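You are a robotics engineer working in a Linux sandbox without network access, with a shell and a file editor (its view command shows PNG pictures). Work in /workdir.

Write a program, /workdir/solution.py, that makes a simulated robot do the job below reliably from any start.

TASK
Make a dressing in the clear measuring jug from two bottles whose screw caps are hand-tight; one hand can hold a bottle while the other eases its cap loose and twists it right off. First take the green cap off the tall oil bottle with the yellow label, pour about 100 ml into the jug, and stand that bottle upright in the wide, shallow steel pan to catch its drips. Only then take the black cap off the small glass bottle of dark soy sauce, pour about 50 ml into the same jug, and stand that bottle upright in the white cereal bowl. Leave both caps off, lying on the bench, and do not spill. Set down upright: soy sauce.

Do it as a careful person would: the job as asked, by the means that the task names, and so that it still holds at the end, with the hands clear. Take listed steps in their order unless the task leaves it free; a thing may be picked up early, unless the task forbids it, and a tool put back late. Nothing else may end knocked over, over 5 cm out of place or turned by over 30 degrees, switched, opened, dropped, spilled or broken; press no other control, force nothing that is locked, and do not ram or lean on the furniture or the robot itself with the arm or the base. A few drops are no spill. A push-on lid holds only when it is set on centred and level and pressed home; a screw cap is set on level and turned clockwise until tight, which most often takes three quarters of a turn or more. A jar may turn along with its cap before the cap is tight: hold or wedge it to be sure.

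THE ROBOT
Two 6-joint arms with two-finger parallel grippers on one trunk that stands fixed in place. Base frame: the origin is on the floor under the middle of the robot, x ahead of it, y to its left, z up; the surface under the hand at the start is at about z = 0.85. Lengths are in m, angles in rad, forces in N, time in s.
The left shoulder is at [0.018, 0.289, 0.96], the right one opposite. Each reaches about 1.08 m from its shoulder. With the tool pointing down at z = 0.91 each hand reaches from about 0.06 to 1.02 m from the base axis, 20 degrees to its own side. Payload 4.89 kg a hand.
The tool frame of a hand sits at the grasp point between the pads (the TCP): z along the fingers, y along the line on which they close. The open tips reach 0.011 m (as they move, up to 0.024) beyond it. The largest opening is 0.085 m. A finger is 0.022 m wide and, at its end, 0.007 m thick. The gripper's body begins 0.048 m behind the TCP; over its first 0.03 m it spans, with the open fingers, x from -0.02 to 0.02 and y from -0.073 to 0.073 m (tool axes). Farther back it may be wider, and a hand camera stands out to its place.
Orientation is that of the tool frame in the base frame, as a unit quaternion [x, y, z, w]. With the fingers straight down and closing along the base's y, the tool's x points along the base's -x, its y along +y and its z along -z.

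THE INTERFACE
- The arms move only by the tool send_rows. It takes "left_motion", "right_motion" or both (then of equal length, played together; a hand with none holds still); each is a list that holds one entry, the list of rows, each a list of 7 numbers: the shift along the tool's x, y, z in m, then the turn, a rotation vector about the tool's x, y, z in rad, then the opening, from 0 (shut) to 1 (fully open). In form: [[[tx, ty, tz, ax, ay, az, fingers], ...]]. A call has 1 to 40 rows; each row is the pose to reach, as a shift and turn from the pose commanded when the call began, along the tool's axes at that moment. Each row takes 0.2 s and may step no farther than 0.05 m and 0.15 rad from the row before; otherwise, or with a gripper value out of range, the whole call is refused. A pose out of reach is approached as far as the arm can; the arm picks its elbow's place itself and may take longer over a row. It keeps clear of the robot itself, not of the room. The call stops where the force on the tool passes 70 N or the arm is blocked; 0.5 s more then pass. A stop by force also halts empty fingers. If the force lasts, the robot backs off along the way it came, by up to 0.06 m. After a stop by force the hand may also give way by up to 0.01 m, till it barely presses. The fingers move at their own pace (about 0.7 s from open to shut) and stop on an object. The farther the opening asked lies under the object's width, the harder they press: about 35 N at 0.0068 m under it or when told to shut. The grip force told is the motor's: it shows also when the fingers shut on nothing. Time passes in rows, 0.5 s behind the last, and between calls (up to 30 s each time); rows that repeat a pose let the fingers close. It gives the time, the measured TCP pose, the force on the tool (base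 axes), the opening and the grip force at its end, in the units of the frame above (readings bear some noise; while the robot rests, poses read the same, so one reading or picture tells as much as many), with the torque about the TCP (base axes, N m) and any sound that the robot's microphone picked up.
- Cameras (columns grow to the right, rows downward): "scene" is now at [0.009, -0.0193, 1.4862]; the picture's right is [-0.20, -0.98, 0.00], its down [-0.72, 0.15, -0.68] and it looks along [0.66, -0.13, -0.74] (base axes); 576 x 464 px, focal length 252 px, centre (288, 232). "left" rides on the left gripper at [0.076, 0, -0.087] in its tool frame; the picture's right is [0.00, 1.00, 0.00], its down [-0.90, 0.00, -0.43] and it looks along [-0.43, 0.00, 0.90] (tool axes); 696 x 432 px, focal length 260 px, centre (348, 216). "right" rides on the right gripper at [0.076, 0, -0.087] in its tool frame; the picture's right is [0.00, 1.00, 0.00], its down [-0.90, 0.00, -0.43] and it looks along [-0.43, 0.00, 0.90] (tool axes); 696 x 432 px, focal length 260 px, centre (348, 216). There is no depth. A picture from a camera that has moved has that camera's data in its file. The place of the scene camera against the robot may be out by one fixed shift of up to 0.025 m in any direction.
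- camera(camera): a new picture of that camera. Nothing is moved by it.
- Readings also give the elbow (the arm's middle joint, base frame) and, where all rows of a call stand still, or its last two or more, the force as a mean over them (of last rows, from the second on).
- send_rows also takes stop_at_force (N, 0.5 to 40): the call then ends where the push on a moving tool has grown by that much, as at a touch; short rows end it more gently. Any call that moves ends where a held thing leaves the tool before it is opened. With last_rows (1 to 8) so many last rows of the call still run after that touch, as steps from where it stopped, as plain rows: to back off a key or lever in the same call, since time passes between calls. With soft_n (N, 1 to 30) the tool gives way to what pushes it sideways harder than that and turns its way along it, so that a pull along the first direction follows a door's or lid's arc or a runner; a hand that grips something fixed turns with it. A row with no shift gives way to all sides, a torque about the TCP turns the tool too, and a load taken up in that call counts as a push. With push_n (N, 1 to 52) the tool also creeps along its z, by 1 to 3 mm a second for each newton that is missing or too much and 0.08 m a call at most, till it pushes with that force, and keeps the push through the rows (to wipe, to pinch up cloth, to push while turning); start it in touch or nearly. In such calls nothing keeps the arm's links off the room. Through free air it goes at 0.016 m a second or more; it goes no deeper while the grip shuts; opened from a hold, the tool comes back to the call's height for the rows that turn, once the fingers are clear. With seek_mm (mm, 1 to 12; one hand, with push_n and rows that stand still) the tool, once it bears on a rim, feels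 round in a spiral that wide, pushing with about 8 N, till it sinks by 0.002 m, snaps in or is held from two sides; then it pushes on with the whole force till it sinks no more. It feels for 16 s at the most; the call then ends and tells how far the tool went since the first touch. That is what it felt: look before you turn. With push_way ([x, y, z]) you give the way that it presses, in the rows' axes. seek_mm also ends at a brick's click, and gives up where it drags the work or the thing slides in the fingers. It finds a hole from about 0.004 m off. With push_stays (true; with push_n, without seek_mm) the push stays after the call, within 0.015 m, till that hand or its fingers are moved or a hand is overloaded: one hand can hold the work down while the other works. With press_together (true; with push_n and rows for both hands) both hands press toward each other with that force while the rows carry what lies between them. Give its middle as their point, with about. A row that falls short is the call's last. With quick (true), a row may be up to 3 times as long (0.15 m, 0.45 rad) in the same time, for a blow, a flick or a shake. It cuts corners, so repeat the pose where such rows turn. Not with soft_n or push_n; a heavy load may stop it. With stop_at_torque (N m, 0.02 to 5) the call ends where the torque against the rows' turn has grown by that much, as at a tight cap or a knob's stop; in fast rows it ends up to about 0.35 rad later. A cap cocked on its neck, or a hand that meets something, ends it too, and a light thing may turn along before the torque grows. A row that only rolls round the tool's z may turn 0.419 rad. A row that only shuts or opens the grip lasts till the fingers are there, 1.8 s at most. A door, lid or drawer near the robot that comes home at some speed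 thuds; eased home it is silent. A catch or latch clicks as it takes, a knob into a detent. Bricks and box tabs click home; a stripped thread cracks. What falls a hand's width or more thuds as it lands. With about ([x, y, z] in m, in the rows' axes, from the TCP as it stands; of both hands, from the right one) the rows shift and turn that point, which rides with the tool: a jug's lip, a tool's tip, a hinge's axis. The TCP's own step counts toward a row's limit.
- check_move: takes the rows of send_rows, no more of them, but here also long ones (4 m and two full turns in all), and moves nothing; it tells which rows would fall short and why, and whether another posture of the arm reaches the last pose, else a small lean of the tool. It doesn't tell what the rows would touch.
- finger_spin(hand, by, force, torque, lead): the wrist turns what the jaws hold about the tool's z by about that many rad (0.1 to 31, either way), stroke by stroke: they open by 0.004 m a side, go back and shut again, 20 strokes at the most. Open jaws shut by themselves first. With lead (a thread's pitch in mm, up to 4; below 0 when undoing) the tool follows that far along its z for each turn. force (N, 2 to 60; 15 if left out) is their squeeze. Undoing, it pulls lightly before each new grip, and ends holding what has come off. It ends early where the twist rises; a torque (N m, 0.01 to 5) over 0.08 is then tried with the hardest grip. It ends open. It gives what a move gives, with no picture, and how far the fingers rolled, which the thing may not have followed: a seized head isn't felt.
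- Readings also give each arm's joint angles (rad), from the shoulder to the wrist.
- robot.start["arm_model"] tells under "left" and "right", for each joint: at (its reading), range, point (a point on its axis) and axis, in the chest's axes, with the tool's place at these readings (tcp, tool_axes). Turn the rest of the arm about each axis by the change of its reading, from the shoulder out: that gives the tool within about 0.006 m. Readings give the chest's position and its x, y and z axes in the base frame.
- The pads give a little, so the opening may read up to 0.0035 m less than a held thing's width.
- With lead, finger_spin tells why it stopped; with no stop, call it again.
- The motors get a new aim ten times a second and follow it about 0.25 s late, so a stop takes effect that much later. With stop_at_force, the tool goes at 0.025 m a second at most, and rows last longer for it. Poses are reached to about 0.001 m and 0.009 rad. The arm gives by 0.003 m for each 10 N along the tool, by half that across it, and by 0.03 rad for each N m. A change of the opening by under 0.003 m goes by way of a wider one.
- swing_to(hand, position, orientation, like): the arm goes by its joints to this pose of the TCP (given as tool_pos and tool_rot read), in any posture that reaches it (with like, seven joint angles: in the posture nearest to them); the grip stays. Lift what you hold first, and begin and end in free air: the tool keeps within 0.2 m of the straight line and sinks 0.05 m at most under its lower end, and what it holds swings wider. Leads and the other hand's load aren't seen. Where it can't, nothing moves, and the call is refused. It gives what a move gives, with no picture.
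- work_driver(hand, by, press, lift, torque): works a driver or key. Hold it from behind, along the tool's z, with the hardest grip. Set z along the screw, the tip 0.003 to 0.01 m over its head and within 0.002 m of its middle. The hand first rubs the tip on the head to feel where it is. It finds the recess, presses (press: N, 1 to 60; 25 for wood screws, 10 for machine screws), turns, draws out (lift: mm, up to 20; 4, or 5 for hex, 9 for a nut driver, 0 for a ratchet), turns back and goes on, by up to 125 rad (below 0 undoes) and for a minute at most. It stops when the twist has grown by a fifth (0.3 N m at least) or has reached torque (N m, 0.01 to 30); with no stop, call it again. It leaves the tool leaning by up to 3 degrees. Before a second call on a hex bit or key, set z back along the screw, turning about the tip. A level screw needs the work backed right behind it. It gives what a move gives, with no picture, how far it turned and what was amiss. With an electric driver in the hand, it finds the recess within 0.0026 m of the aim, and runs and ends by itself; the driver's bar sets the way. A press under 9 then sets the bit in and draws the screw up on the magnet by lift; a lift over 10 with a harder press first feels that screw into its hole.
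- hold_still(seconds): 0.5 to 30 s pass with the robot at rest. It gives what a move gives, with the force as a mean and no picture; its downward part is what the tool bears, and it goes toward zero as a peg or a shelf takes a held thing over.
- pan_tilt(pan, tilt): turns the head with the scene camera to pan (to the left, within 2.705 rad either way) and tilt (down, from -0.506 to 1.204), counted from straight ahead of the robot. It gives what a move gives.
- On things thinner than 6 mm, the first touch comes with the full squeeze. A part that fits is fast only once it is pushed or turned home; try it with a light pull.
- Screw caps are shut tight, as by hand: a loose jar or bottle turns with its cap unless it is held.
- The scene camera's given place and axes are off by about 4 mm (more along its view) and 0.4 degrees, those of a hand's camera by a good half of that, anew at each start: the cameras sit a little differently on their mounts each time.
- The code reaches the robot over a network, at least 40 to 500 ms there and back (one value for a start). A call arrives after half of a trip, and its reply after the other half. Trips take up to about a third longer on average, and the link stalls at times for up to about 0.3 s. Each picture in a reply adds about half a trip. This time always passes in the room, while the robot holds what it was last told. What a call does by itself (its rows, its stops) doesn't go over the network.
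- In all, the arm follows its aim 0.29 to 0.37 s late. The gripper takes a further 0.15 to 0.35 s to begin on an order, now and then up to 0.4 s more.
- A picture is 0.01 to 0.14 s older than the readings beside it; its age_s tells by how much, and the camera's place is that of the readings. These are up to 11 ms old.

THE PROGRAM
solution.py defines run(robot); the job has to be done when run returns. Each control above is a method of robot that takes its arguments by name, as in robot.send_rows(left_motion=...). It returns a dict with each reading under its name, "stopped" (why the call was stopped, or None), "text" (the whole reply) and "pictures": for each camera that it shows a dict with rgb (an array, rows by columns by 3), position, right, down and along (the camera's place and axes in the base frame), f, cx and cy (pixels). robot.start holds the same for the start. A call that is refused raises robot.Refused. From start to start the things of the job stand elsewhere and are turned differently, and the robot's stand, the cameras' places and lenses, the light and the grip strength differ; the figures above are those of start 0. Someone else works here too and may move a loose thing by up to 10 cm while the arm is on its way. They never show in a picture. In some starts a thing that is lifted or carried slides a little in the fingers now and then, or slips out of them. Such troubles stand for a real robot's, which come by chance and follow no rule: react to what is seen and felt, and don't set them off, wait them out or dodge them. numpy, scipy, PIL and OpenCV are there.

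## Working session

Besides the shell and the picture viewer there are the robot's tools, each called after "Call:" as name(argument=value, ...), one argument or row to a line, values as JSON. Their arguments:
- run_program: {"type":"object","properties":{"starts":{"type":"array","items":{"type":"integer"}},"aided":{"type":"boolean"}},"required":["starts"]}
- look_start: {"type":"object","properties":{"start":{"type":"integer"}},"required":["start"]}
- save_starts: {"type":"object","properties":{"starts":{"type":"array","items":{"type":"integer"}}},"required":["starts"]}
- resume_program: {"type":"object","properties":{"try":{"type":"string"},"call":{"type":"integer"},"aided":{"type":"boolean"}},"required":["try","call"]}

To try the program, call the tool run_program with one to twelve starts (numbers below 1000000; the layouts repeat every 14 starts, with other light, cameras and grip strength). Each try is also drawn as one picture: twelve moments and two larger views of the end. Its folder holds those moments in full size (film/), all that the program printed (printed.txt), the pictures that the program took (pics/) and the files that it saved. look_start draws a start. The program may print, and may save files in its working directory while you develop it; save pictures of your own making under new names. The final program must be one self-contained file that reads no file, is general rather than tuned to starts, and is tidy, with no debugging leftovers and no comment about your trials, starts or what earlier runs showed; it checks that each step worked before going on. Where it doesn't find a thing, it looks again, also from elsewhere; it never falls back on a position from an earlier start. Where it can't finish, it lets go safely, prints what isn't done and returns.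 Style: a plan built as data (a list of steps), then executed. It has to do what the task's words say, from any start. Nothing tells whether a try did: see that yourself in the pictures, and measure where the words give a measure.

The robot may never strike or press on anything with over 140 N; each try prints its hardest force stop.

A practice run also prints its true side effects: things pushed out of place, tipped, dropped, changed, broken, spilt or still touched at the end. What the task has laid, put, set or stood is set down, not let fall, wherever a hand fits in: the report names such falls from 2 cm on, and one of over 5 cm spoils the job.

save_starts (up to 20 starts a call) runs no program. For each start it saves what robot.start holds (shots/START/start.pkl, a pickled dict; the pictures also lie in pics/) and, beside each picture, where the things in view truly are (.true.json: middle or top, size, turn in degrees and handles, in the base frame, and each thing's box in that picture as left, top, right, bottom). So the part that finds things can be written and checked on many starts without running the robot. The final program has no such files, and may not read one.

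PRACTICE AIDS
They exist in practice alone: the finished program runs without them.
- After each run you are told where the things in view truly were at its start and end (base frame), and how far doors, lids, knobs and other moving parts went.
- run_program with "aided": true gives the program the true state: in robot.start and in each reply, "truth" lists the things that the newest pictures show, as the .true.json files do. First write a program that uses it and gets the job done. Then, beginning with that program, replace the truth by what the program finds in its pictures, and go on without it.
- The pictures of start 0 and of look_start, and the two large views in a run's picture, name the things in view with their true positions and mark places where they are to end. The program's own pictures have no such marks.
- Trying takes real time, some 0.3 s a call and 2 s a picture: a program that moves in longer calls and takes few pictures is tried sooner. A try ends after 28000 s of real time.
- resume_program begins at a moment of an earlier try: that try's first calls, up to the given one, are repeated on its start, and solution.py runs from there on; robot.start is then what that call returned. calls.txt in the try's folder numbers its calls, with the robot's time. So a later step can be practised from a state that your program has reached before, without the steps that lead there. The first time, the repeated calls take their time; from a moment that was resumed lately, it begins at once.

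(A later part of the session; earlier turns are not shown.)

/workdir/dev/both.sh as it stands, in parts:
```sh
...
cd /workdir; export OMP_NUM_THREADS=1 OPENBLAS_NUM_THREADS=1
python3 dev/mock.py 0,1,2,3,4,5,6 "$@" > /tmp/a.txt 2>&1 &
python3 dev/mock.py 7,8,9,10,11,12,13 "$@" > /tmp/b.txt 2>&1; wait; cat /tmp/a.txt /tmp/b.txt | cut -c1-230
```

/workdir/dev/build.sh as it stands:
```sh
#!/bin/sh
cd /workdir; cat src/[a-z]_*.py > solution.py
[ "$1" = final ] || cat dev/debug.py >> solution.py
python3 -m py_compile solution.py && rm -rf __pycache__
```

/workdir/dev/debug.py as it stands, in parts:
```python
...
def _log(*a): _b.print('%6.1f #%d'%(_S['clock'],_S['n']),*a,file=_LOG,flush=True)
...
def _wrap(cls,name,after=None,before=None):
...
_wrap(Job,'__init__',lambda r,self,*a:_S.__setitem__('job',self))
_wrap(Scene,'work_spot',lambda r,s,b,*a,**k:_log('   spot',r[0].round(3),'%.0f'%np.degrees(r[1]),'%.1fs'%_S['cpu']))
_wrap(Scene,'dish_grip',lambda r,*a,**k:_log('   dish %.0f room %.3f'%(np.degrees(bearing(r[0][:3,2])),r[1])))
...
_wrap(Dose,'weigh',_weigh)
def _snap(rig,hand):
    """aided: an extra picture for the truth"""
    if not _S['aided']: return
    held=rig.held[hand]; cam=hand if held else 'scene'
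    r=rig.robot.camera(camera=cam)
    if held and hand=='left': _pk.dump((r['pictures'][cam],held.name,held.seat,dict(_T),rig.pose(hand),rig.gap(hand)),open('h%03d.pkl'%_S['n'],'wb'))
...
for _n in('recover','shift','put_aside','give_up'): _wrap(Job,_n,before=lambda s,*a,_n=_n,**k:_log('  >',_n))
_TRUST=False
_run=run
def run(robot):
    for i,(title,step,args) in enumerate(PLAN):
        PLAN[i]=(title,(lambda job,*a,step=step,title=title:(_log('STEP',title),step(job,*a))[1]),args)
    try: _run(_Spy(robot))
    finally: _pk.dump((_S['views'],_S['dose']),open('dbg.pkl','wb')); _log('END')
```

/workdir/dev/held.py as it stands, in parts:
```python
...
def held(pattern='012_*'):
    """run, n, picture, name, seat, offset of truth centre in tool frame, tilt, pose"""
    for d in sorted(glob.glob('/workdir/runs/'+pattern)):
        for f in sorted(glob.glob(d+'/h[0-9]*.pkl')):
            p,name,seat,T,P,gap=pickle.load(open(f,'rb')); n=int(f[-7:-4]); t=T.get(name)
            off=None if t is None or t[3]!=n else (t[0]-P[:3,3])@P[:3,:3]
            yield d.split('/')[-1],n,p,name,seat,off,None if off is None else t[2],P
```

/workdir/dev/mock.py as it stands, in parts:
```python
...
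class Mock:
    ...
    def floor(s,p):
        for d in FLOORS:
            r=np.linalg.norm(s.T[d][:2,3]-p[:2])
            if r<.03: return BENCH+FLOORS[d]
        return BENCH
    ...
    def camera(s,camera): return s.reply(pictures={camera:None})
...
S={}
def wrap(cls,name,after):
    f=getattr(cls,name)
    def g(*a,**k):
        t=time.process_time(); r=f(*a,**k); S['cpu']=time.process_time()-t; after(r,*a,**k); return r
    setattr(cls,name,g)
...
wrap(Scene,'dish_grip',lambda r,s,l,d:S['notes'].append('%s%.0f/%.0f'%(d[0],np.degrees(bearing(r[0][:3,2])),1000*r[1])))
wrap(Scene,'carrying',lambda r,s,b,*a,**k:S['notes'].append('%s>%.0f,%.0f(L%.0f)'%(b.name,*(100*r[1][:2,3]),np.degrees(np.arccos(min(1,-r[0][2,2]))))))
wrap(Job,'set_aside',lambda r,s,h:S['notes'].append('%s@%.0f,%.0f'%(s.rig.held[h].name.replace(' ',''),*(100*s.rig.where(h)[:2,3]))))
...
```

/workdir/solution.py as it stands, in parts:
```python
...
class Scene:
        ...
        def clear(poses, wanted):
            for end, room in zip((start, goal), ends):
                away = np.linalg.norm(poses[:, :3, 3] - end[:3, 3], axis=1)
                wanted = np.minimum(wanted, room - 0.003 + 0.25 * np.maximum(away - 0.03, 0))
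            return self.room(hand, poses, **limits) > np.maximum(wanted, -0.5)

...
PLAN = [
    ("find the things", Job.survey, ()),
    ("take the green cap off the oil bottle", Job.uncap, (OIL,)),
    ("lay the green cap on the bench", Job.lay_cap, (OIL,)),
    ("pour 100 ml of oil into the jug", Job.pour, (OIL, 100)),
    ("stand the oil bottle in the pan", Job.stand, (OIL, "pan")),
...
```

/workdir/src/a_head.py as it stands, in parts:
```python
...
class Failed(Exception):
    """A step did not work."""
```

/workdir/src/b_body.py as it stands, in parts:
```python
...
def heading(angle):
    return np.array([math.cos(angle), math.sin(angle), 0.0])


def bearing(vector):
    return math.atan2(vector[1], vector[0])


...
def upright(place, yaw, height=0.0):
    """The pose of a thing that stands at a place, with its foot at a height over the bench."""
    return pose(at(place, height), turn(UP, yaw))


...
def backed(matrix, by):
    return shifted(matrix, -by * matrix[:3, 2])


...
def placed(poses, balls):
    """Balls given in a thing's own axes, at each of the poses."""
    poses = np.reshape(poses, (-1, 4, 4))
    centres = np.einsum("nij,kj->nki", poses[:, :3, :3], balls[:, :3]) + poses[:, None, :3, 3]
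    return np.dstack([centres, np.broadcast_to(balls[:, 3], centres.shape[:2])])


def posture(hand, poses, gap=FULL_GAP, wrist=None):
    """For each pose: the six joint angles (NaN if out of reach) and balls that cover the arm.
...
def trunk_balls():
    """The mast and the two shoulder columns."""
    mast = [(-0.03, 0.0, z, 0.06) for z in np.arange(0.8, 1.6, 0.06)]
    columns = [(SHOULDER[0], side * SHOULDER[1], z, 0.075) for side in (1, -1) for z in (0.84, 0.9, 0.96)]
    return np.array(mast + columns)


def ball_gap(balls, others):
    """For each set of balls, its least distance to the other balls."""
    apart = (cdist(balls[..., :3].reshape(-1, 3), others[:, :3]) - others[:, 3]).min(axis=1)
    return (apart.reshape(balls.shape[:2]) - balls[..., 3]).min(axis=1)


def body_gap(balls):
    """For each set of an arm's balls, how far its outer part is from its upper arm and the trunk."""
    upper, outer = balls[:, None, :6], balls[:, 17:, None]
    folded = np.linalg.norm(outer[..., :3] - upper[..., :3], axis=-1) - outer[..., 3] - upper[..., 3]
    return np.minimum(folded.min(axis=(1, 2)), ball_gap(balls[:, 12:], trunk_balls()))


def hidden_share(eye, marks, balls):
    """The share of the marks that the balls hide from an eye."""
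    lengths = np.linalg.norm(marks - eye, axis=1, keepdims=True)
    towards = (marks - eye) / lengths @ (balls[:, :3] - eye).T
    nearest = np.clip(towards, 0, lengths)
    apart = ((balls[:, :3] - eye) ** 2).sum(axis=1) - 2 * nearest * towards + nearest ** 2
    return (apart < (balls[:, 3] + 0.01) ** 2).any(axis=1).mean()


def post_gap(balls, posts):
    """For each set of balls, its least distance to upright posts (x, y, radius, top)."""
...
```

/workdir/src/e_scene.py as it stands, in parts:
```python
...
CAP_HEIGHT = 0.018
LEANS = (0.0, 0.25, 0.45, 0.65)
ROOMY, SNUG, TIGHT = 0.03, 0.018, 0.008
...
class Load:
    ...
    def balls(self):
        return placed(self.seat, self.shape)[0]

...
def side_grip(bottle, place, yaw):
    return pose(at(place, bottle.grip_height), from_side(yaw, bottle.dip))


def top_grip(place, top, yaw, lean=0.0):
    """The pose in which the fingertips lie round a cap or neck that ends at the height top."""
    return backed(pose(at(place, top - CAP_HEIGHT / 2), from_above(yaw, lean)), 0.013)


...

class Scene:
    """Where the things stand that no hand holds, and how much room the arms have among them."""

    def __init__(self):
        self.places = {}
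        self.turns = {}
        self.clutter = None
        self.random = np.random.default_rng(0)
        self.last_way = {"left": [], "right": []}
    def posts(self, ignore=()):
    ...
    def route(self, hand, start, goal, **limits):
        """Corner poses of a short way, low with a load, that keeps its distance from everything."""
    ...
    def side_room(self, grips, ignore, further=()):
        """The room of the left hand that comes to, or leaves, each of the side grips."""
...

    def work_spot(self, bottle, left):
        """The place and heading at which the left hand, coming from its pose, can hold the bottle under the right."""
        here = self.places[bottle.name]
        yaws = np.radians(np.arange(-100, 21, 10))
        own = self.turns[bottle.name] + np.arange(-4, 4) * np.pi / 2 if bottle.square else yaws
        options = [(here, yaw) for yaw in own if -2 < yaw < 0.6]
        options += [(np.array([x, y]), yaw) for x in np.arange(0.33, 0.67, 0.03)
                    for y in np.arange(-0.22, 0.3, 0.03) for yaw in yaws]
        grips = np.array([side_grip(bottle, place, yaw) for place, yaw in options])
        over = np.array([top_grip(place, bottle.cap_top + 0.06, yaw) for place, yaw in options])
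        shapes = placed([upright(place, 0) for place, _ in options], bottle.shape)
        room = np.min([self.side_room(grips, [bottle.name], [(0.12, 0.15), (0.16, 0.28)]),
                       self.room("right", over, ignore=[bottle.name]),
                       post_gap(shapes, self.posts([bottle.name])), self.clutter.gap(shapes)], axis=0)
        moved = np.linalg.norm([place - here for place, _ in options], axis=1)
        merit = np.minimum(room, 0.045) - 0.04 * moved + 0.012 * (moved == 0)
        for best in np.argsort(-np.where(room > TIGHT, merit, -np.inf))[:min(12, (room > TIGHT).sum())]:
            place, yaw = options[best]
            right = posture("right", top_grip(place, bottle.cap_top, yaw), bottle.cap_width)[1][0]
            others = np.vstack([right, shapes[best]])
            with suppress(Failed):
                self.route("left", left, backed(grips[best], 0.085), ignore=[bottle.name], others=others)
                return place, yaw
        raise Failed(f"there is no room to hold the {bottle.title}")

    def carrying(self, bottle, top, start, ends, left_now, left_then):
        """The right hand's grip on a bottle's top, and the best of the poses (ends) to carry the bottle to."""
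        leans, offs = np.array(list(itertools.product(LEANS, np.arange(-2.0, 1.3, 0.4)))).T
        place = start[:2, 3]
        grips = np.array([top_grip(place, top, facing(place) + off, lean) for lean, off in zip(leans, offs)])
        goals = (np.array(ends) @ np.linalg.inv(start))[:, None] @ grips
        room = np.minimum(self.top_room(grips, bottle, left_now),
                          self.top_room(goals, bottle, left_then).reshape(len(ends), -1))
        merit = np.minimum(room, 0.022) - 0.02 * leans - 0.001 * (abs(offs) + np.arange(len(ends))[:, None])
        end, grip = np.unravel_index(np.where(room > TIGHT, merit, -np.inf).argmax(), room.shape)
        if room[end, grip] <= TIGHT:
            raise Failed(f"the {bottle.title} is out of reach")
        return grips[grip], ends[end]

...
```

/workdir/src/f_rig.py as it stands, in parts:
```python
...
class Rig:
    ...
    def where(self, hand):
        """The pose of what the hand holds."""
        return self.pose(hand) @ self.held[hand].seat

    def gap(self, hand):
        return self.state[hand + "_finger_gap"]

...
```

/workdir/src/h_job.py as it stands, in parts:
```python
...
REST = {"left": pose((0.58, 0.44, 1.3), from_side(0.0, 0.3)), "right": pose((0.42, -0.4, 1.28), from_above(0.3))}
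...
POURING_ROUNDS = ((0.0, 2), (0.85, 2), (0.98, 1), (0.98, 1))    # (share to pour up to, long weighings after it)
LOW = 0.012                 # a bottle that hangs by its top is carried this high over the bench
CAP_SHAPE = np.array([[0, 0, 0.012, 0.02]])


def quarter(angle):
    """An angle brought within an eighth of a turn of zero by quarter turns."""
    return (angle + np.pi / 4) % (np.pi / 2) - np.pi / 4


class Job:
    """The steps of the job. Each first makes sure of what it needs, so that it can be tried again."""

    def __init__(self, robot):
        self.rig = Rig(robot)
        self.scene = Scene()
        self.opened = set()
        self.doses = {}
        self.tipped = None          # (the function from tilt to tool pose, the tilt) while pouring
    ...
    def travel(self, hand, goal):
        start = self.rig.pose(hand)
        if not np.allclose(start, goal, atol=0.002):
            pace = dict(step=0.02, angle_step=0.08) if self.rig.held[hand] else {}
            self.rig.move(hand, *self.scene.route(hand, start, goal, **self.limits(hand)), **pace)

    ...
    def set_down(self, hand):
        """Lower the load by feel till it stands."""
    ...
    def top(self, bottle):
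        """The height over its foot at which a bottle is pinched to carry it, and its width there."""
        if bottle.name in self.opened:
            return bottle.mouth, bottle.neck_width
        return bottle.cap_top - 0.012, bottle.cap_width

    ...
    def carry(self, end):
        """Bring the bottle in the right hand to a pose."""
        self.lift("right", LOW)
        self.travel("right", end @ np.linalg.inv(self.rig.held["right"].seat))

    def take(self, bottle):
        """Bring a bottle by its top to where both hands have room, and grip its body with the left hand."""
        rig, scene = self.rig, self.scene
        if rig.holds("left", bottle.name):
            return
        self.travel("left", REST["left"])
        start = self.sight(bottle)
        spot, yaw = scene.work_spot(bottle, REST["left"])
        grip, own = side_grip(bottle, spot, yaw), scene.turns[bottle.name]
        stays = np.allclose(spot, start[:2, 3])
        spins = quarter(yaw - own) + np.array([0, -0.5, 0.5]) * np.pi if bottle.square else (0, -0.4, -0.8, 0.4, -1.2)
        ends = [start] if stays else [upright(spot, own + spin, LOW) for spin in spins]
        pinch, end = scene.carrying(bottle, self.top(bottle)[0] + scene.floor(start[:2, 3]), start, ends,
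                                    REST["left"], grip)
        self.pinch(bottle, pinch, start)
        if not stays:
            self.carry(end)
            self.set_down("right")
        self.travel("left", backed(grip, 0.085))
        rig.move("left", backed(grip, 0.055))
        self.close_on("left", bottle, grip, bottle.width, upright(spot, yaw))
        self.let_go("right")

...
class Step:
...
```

```bash
cd /workdir; python3 - <<'E'
def sub(path, old, new):
    s=open(path).read(); assert s.count(old)==1,(path,old,s.count(old)); open(path,'w').write(s.replace(old,new))
def between(path, a, e, new):
    s=open(path).read(); i=s.index(a); j=s.index(e,i); open(path,'w').write(s[:i]+new+s[j:])
b='src/b_body.py'
between(b,'def body_gap(','def hidden_share','''def pair_gap(balls, others):
    """For each set of balls, its least distance to the matching set of other balls."""
    first, second = balls[:, None], others[:, :, None]
    return (np.linalg.norm(first[..., :3] - second[..., :3], axis=-1) - first[..., 3] - second[..., 3]).min(axis=(1, 2))


def body_gap(balls):
    """For each set of an arm's balls, how far its outer part is from its upper arm and the trunk."""
    return np.minimum(pair_gap(balls[:, :6], balls[:, 17:]), ball_gap(balls[:, 12:], trunk_balls()))


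''')
e='src/e_scene.py'
between(e,'    def work_spot(','    def carrying(','''    def work_spots(self, bottle):
        """Places and headings at which the left hand can hold the bottle under the right, the best first."""
        here = self.places[bottle.name]
        yaws = np.radians(np.arange(-100, 21, 10))
        own = self.turns[bottle.name] + np.arange(-4, 4) * np.pi / 2 if bottle.square else yaws
        options = [(here, yaw) for yaw in own if -2 < yaw < 0.6]
        options += [(np.array([x, y]), yaw) for x in np.arange(0.33, 0.67, 0.03)
                    for y in np.arange(-0.22, 0.3, 0.03) for yaw in yaws]
        grips = np.array([side_grip(bottle, place, yaw) for place, yaw in options])
        tops = np.array([top_grip(place, bottle.cap_top, yaw) for place, yaw in options])
        shapes = placed([upright(place, 0) for place, _ in options], bottle.shape)
        room = np.min([self.side_room(grips, [bottle.name], [(0.12, 0.15), (0.16, 0.28)]),
                       self.room("right", [backed(top, 0.06) for top in tops], ignore=[bottle.name]),
                       post_gap(shapes, self.posts([bottle.name])), self.clutter.gap(shapes)], axis=0)
        fit = np.flatnonzero(room > TIGHT)
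        hands = pair_gap(posture("left", grips[fit], bottle.width)[1], posture("right", tops[fit])[1][:, 17:])
        moved = np.linalg.norm([options[k][0] - here for k in fit], axis=-1)
        merit = np.minimum(room[fit], 0.045) + np.minimum(hands, 0.035) - 0.04 * moved + 0.012 * (moved == 0)
        return [options[k] for k in fit[np.argsort(-merit)]]

    def hand_over(self, bottle, top, start, left):
        """How the right hand brings a bottle to the left: its grip, the bottle's pose on arrival, the left's heading."""
        own = bearing(start[:3, 0])
        for spot, yaw in self.work_spots(bottle)[:20]:
            spins = quarter(yaw - own) + np.array([0, -0.5, 0.5]) * np.pi if bottle.square else (0, -0.4, -0.8, -1.2)
            ends = [start] if np.allclose(spot, start[:2, 3]) else [upright(spot, own + spin, LOW) for spin in spins]
            grip = side_grip(bottle, spot, yaw)
            with suppress(Failed):
                pinch, end = self.carrying(bottle, top, start, ends, left, grip)
                right = posture("right", end @ np.linalg.inv(start) @ pinch, bottle.cap_width)[1][0]
                self.route("left", left, backed(grip, 0.085), ignore=[bottle.name],
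                           others=np.vstack([right, placed(end, bottle.shape)[0]]))
                return pinch, end, yaw
        raise Failed(f"there is no room to hold the {bottle.title}")

''')
sub(e,'LEANS = (','''LOW = 0.012                 # a bottle that hangs by its top is carried this high over the bench
LEANS = (''')
sub(e,'''class Scene:''','''def quarter(angle):
    """An angle brought within an eighth of a turn of zero by quarter turns."""
    return (angle + np.pi / 4) % (np.pi / 2) - np.pi / 4


class Scene:''')
h='src/h_job.py'
sub(h,'''LOW = 0.012                 # a bottle that hangs by its top is carried this high over the bench
''','')
between(h,'def quarter(','class Job:','')
between(h,'        spot, yaw = scene.work_spot(','        self.travel("left", backed(grip, 0.085))','''        top = self.top(bottle)[0] + scene.floor(start[:2, 3])
        pinch, end, yaw = scene.hand_over(bottle, top, start, REST["left"])
        self.pinch(bottle, pinch, start)
        if end is not start:
            self.carry(end)
            self.set_down("right")
        spot = rig.where("right")[:2, 3]
        grip = side_grip(bottle, spot, yaw)
''')
m='dev/mock.py'
sub(m,"wrap(Scene,'carrying',lambda r,s,b,*a,**k:S['notes'].append('%s>%.0f,%.0f(L%.0f)'%(b.name,*(100*r[1][:2,3]),np.degrees(np.arccos(min(1,-r[0][2,2]))))))",
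"wrap(Scene,'hand_over',lambda r,s,b,*a,**k:S['notes'].append('%s>%.0f,%.0f/%.0f(L%.0f)%.0fs'%(b.name,*(100*r[1][:2,3]),np.degrees(r[2]),np.degrees(np.arccos(min(1,-r[0][2,2]))),S['cpu'])))")
E
sh dev/both.sh "[0]" 0; TROUBLE=1 sh dev/both.sh "[1,2,3,4]" 1 | grep -E "FAIL|;|Error|line"
```

```text
0 0 OK 969s cpu 16 ml 109 48  room 0.032 oil>57,-7/-20(L0)2s oilcap@35,-17 p21/30 p21/30 soy>55,14/0(L0)2s soycap@63,3 b-72/26 b-72/26
1 0 OK 1004s cpu 16 ml 103 51  room 0.033 oil>66,-1/10(L0)2s oilcap@38,-22 p-6/53 p-6/53 soy>51,17/0(L0)2s soycap@60,8 b-63/45 b-63/45
2 0 OK 1022s cpu 16 ml 102 48  room 0.033 oil>60,2/0(L0)2s oilcap@45,-15 p-12/54 p-12/54 soy>51,17/0(L0)3s soycap@60,8 b-45/76 b-45/76
3 0 OK 953s cpu 12 ml 102 49  room 0.030 oil>54,2/-50(L0)1s oilcap@45,-12 p-15/49 p-15/49 soy>42,-1/-30(L0)1s soycap@55,3 b-45/41 b-45/41
4 0 OK 989s cpu 14 ml 102 46  room 0.055 oil>62,9/-3(L0)1s oilcap@63,-10 p12/50 p12/50 soy>51,23/10(L14)3s soycap@60,13 b-63/22 b-63/22
5 0 OK 1009s cpu 15 ml 93 50  room 0.031 oil>57,2/-10(L0)1s oilcap@55,-30 p15/50 p15/50 soy>51,23/10(L0)2s soycap@57,10 b-57/22 b-57/22
6 0 OK 901s cpu 14 ml 101 47  room 0.035 oil>54,5/-20(L0)1s oilcap@37,-10 p3/57 p3/57 soy>51,23/10(L14)2s soycap@60,13 b-57/51 b-57/51
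7 0 OK 1023s cpu 16 ml 101 51  room 0.032 oil>60,5/-50(L0)2s oilcap@43,-5 p6/52 p6/52 soy>51,14/0(L0)3s soycap@60,5 b-66/11 soy@60,-5
8 0 OK 982s cpu 16 ml 98 48  room 0.037 oil>63,5/10(L14)2s oilcap@37,-17 p45/40 p45/40 soy>51,23/10(L0)2s soycap@60,13 b-60/45 b-60/45
9 0 OK 1001s cpu 17 ml 101 54  room 0.032 oil>60,5/10(L0)2s oilcap@60,-15 p9/52 p9/52 soy>51,23/10(L0)3s soycap@60,13 b-48/49 b-48/49
10 0 OK 1085s cpu 17 ml 104 51  room 0.030 oil>60,5/0(L0)1s oilcap@35,-10 p9/51 p9/51 soy>51,23/10(L0)2s soycap@60,13 b-66/15 soy@50,0
11 0 OK 976s cpu 15 ml 96 47  room 0.033 oil>51,-1/-20(L0)1s oilcap@37,-17 p15/52 p15/52 soy>48,23/10(L0)2s soycap@58,15 b-45/54 b-45/54
12 0 OK 949s cpu 14 ml 92 46  room 0.036 oil>60,2/-50(L0)2s oilcap@38,0 p-3/57 p-3/57 soy>51,17/0(L0)2s soycap@60,8 b-87/22 b-87/22
13 0 OK 994s cpu 17 ml 96 48  room 0.032 oil>48,5/-20(L0)2s oilcap@63,-7 p-27/47 p-27/47 soy>51,23/10(L0)2s soycap@60,13 b-78/19 b-78/19
Still running in the background as job /tmp/bash_jobs.1000/eec6770c3be9 (pid 4869).
```

```bash
cd /workdir; python3 - <<'E'
p='dev/debug.py'; s=open(p).read()
s=s.replace("""_wrap(Scene,'work_spot',lambda r,s,b,*a,**k:_log('   spot',r[0].round(3),'%.0f'%np.degrees(r[1]),'%.1fs'%_S['cpu']))""",
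"""_wrap(Scene,'hand_over',lambda r,s,b,*a,**k:_log('   spot',r[1][:3,3].round(3),'%.0f'%np.degrees(r[2]),'lean %.0f'%np.degrees(np.arccos(min(1,-r[0][2,2]))),'%.1fs'%_S['cpu']))
_wrap(None,'sag',lambda r,*a:_log('   sag %.0f'%(1000*r)))
_wrap(Job,'set_down',lambda r,s,h:_log('   down',s.rig.held[h].name,s.rig.where(h)[:3,3].round(3),'slide %.0f'%(1000*s.rig.held[h].slide)))""")
a=s.index('def _snap'); e=s.index('_TRUST=False')
s=s[:a]+'''def _snap(rig,cam):
    """aided: an extra picture for the truth"""
    if _S['aided']: rig.robot.camera(camera=cam)
_wrap(Job,'hold',lambda r,s,h,*a:(_S.setdefault('inhand',{}).clear(),_snap(s.rig,h))[1])
_wrap(Job,'carry',lambda r,s,*a:_snap(s.rig,'right'))
for _n in('recover','set_aside','give_up','stand_from_above','search'): _wrap(Job,_n,before=lambda s,*a,_n=_n,**k:_log('  >',_n))
'''+s[e:]
s=s.replace("""    for i,(title,step,args) in enumerate(PLAN):
        PLAN[i]=(title,(lambda job,*a,step=step,title=title:(_log('STEP',title),step(job,*a))[1]),args)""",
"""    for i,st in enumerate(PLAN):
        PLAN[i]=Step(st.title,(lambda job,*a,st=st:(_log('STEP',st.title),st.action(job,*a))[1]),st.arguments,st.vital)""")
open(p,'w').write(s)
E
sh dev/build.sh; python3 -m pyflakes solution.py 2>&1 | head; sleep 200; cat /tmp/bash_jobs.1000/eec6770c3be9/stdout | tail -n +15
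```

```text
python3.13: No module named pyflakes
0 1 soy OK 1030s cpu 17 ml 94 49  room 0.039 capslip slides33 the oil cap has slipped out of the right hand;
1 1 soy OK 909s cpu 15 ml 95 46  room 0.031 capslip movejug@872>42,-32 the oil cap has slipped out of the right hand;
4 1 soy OK 956s cpu 15 ml 101 48  room 0.040 capslip slides6 movejug@943>50,-28 the oil cap has slipped out of the right hand;
6 1 soy OK 977s cpu 16 ml 99 54  room 0.031 movesoy@61>41,24 capslip the oil cap has slipped out of the right hand;
1 2 bowl OK 1006s cpu 19 ml 99 48  room 0.036 capslip movejug@151>46,-32 slideo8 capslip slides32 the oil cap has slipped out of the right hand; the soy cap has slipped out of the right hand;
5 2 oil OK 989s cpu 18 ml 100 50  room 0.032 movepan@153>66,23 movesoy@529>44,32 the soy sauce bottle is not where it was;
6 2 soy OK 948s cpu 10 ml 93 50  room 0.031 slideo13 capslip REACH right [0.544 0.225 1.142] REACH right [0.544 0.225 1.146] slides8 the soy cap has slipped out of the right hand;
0 3 pan OK 959s cpu 15 ml 99 51  room 0.031 slideo8 movesoy@490>54,7 capslip the soy sauce bottle is not where it was; the soy cap has slipped out of the right hand;
2 3 jug OK 1053s cpu 16 ml 101 52  room 0.033 slideo13 slideo13 slides8 the oil met something on its way down;
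3 3 soy OK 1033s cpu 13 ml 98 49  room 0.032 slideo33 movejug@477>37,-31 slideo5 slides6 capslip the oil met something on its way down; the soy cap has slipped out of the right hand;
1 4 oil OK 1018s cpu 18 ml 96 52  room 0.030 slideo5 slides5 slides33 slides8 the soy met something on its way down;
2 4 jug OK 1088s cpu 26 ml 104 50  room 0.030 capslip slideo8 slideo30 slideo13 movejug@680>47,-49 the oil cap has slipped out of the right hand; the oil met something on its way down;
3 4 pan OK 1097s cpu 16 ml 99 47  room 0.030 movejug@503>48,-21 movesoy@525>30,6 movebowl@621>68,-33 movebowl@663>68,-25 the soy sauce bottle is not where it was;
7 1 pan OK 965s cpu 12 ml 98 48  room 0.032 movejug@76>49,-24 capslip slideo8 the oil cap has slipped out of the right hand;
9 1 jug OK 1039s cpu 18 ml 106 50  room 0.031 slideo6 capslip slides33 slides13 the soy cap has slipped out of the right hand; the soy met something on its way down;
10 1 jug OK 1070s cpu 17 ml 102 50  room 0.033 slides33 slides8 slides11 the soy met something on its way down;
13 1 soy OK 964s cpu 18 ml 102 48  room 0.031 capslip slideo8 the oil cap has slipped out of the right hand;
7 2 oil OK 991s cpu 14 ml 100 48  room 0.034 capslip movebowl@445>70,-18 movesoy@490>29,18 slides6 slides5 slides13 the oil cap has slipped out of the right hand; the soy sauce bottle is not where it was;
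8 2 soy OK 1019s cpu 16 ml 99 49  room 0.030 capslip slideo8 slides8 slides6 the oil cap has slipped out of the right hand;
11 2 oil OK 1025s cpu 22 ml 100 51  room 0.031 slides33 slides33 RAM soy slides22 the force on the tool changed by as much as was asked;
13 2 soy OK 1012s cpu 15 ml 97 49  room 0.031 capslip movebowl@476>61,-32 the oil cap has slipped out of the right hand;
7 3 pan OK 1016s cpu 19 ml 98 51  room 0.032 capslip capslip the oil cap has slipped out of the right hand; the soy cap has slipped out of the right hand;
9 3 jug OK 1068s cpu 21 ml 97 52  room 0.031 slideo33 movepan@176>73,19 capslip movejug@650>41,-40 slides33 the soy cap has slipped out of the right hand;
10 3 jug OK 1136s cpu 27 ml 102 50  room 0.033 capslip slideo5 slides33 slides13 movejug@936>45,-24 slides13 slides13 slides33 slides33 the oil cap has slipped out of the right hand; the soy met something on its way down; the soy 
12 3 bowl OK 1123s cpu 13 ml 104 45  room 0.030 movebowl@119>70,-23 movepan@124>87,18 slideo8 slideo8 slideo33 slides6 the oil met something on its way down;
13 3 bowl OK 991s cpu 16 ml 99 50  room 0.030 movepan@484>88,2 slideo8 capslip the soy cap has slipped out of the right hand;
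8 4 oil OK 979s cpu 16 ml 96 55  room 0.030 capslip movepan@160>86,31 slides5 the oil cap has slipped out of the right hand;
```

```bash
cd /workdir; wc -l src/*.py solution.py; cat src/a_head.py src/b_body.py
```

```text
    28 src/a_head.py
   180 src/b_body.py
   195 src/c_vision.py
    45 src/d_clutter.py
   355 src/e_scene.py
   105 src/f_rig.py
    54 src/g_dose.py
   466 src/h_job.py
  1521 solution.py
  2949 total
"""Make a dressing: uncap two bottles, dose each into the jug by weight, stand them in their dishes.

The right hand works from above: it looks, brings a bottle by its cap and unscrews it.
The left hand grips the bottle from the side, pours and sets it down.
"""
import itertools
import math
from collections.abc import Callable
from contextlib import suppress
from dataclasses import dataclass

import cv2
import numpy as np
from scipy import ndimage
from scipy.sparse.csgraph import dijkstra
from scipy.spatial.distance import cdist
from scipy.spatial.transform import Rotation

BENCH = 0.85
UP = np.array([0.0, 0.0, 1.0])
WORK_AREA = ((0.16, 1.10), (-0.62, 0.56))
FULL_GAP = 0.085


class Failed(Exception):
    """A step did not work."""


# ---------------------------------------------------------------- poses and the robot's body

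SHOULDER = np.array([0.06, 0.42, 0.96])
UPPER_ARM, FOREARM, SIDE_OFFSET, WRIST, HAND = 0.425, 0.392, 0.134, 0.1, 0.242
JOINT_LOW = np.array([-2.88, -1.09, 0.2, -1.08, -2.79, -2.98])
JOINT_HIGH = np.array([2.88, 1.88, 2.57, 4.68, 2.79, 2.98])
MIRROR = np.diag([1.0, -1.0, 1.0])
CAMERA_AT = np.array([0.076, 0.0, -0.087])


def turn(axis, angle):
    return Rotation.from_rotvec(np.asarray(axis, float) * angle).as_matrix()


def heading(angle):
    return np.array([math.cos(angle), math.sin(angle), 0.0])


def bearing(vector):
    return math.atan2(vector[1], vector[0])


def at(place, height):
    """The point at a height over the bench."""
    return np.array([place[0], place[1], BENCH + height])


def pose(position, axes):
    matrix = np.eye(4)
    matrix[:3, :3], matrix[:3, 3] = axes, position
    return matrix


def upright(place, yaw, height=0.0):
    """The pose of a thing that stands at a place, with its foot at a height over the bench."""
    return pose(at(place, height), turn(UP, yaw))


def shifted(matrix, by):
    return pose(matrix[:3, 3] + by, matrix[:3, :3])


def backed(matrix, by):
    return shifted(matrix, -by * matrix[:3, 2])


def from_side(yaw, dip=0.0):
    """Tool axes with the fingers along the heading, dipped, and the camera on top."""
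    return turn(UP, yaw) @ turn([0, 1, 0], dip) @ np.array([[0, 0, 1.0], [0, -1, 0], [1, 0, 0]])


def from_above(yaw, lean=0.0):
    """Tool axes with the fingers down, leaning toward the heading, and the camera behind."""
    return turn(UP, yaw) @ turn([0, 1, 0], -lean) @ np.diag([-1.0, 1.0, -1.0])


def blend(start, end, shares):
    """Poses at the given shares of the straight way from one pose to another."""
    spin = Rotation.from_matrix(end[:3, :3] @ start[:3, :3].T).as_rotvec()
    poses = np.repeat([start], len(shares), axis=0)
    poses[:, :3, 3] += np.outer(shares, end[:3, 3] - start[:3, 3])
    poses[:, :3, :3] = Rotation.from_rotvec(np.outer(shares, spin)).as_matrix() @ start[:3, :3]
    return poses


def along(corners, step, angle_step, eased=False):
    """Poses from the first corner (left out) to the last; eased, they slow down at each corner."""
    poses = []
    for start, end in zip(corners, corners[1:]):
        angle = Rotation.from_matrix(end[:3, :3] @ start[:3, :3].T).magnitude()
        steps = max(np.linalg.norm(end[:3, 3] - start[:3, 3]) / step, angle / angle_step)
        if steps > 1e-4:
            count = math.ceil(steps + (2 if eased else 0))
            speeds = np.minimum(np.minimum(np.arange(count), np.arange(count)[::-1]) + 1, 3 if eased else 1)
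            poses += list(blend(start, end, np.cumsum(speeds) / speeds.sum()))
    return np.array(poses or [corners[-1]])


def hand_balls(gap):
    """Balls (x, y, z, radius) that cover the hand, in tool axes."""
    balls = [(0, 0, z, 0.041) for z in np.arange(-0.265, -0.11, 0.025)]
    balls += [(0, 0, -0.09, 0.033), (0.078, 0, -0.088, 0.022), (0.05, 0, -0.105, 0.012)]
    for side in (1, -1):
        balls += [(0, side * (gap / 2 + 0.003), z, 0.012) for z in (0.006, -0.015)]
        balls += [(0, side * (gap / 2 + 0.013), -0.04, 0.02), (0, side * 0.052, -0.072, 0.022),
                  (0, side * 0.018, -0.068, 0.022)]
    return np.array(balls)


def placed(poses, balls):
    """Balls given in a thing's own axes, at each of the poses."""
    poses = np.reshape(poses, (-1, 4, 4))
    centres = np.einsum("nij,kj->nki", poses[:, :3, :3], balls[:, :3]) + poses[:, None, :3, 3]
    return np.dstack([centres, np.broadcast_to(balls[:, 3], centres.shape[:2])])


def posture(hand, poses, gap=FULL_GAP, wrist=None):
    """For each pose: the six joint angles (NaN if out of reach) and balls that cover the arm.

    The right wrist keeps its first posture; the left is turned over so as to clear the bench.
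    """
    poses = np.asarray(poses).reshape(-1, 4, 4)
    wrist = wrist or (-1 if hand == "left" else 1)
    flip = np.eye(3) if hand == "left" else MIRROR
    axes, tcp = flip @ poses[:, :3, :3] @ flip, poses[:, :3, 3] @ flip
    dot = lambda a, b: (a * b).sum(axis=-1)
    x, z = axes[:, :, 0], axes[:, :, 2]
    last = tcp - HAND * z - SHOULDER
    with np.errstate(invalid="ignore", divide="ignore"):
        pan = np.arctan2(last[:, 1], last[:, 0]) + np.arcsin(SIDE_OFFSET / np.hypot(last[:, 0], last[:, 1]))
        out = np.stack([np.cos(pan), np.sin(pan), 0 * pan], axis=1)
        left = np.cross(UP, out)
        bend = wrist * np.arccos(-dot(z, left))
        link = -np.cross(left, z) / np.sin(bend)[:, None]
        middle = last - WRIST * link
        far, high = dot(middle, out), middle[:, 2]
        elbow = np.arccos((far ** 2 + high ** 2 - UPPER_ARM ** 2 - FOREARM ** 2) / (2 * UPPER_ARM * FOREARM))
        lift = np.arctan2(far, high) - np.arctan2(FOREARM * np.sin(elbow), UPPER_ARM + FOREARM * np.cos(elbow))
        nod = (lift + elbow - np.arctan2(-link[:, 2], dot(link, out)) + 1.15) % (2 * np.pi) - 1.15
        roll = np.arctan2(dot(np.cross(link, x), z), -dot(link, x))
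    joints = np.stack([-pan, lift, elbow, nod, bend, roll], axis=1)
    knee = UPPER_ARM * (np.sin(lift)[:, None] * out + np.cos(lift)[:, None] * UP)
    first = middle + SIDE_OFFSET * left
    chain = [(0.3 * knee - SIDE_OFFSET * left, knee - SIDE_OFFSET * left, 0.062, 6), (knee, first, 0.054, 11),
             (first + 0.02 * left, middle, 0.048, 5), (middle - 0.02 * link, last, 0.044, 4)]
    arm = [np.c_[(a + (b - a) * k + SHOULDER) @ flip, np.full(len(a), radius)]
           for a, b, radius, count in chain for k in np.linspace(0, 1, count)]
    return joints, np.hstack([np.nan_to_num(np.stack(arm, axis=1)), placed(poses, hand_balls(gap))])


def joint_gap(joints):
    """How far the joints are from their ends and the wrist from lying straight, counted as a distance."""
    margin = np.minimum(np.minimum(joints - JOINT_LOW, JOINT_HIGH - joints).min(axis=1), abs(joints[:, 4]) - 0.31)
    return np.minimum(0.5 * margin, 0.25 * (JOINT_HIGH[2] - joints[:, 2]))


def trunk_balls():
    """The mast and the two shoulder columns."""
    mast = [(-0.03, 0.0, z, 0.06) for z in np.arange(0.8, 1.6, 0.06)]
    columns = [(SHOULDER[0], side * SHOULDER[1], z, 0.075) for side in (1, -1) for z in (0.84, 0.9, 0.96)]
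    return np.array(mast + columns)


def ball_gap(balls, others):
    """For each set of balls, its least distance to the other balls."""
    apart = (cdist(balls[..., :3].reshape(-1, 3), others[:, :3]) - others[:, 3]).min(axis=1)
    return (apart.reshape(balls.shape[:2]) - balls[..., 3]).min(axis=1)


def pair_gap(balls, others):
    """For each set of balls, its least distance to the matching set of other balls."""
    first, second = balls[:, None], others[:, :, None]
    return (np.linalg.norm(first[..., :3] - second[..., :3], axis=-1) - first[..., 3] - second[..., 3]).min(axis=(1, 2))


def body_gap(balls):
    """For each set of an arm's balls, how far its outer part is from its upper arm and the trunk."""
    return np.minimum(pair_gap(balls[:, :6], balls[:, 17:]), ball_gap(balls[:, 12:], trunk_balls()))


def hidden_share(eye, marks, balls):
    """The share of the marks that the balls hide from an eye."""
    lengths = np.linalg.norm(marks - eye, axis=1, keepdims=True)
    towards = (marks - eye) / lengths @ (balls[:, :3] - eye).T
    nearest = np.clip(towards, 0, lengths)
    apart = ((balls[:, :3] - eye) ** 2).sum(axis=1) - 2 * nearest * towards + nearest ** 2
    return (apart < (balls[:, 3] + 0.01) ** 2).any(axis=1).mean()


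def post_gap(balls, posts):
    """For each set of balls, its least distance to upright posts (x, y, radius, top)."""
    if not len(posts):
        return np.full(len(balls), np.inf)
    posts = np.asarray(posts)
    beside = np.hypot(balls[..., :1] - posts[:, 0], balls[..., 1:2] - posts[:, 1]) - posts[:, 2]
    above = balls[..., 2:3] - posts[:, 3]
    apart = np.hypot(np.maximum(beside, 0), np.maximum(above, 0)) + np.minimum(np.maximum(beside, above), 0)
    return (apart - balls[..., 3:]).min(axis=(1, 2))
```

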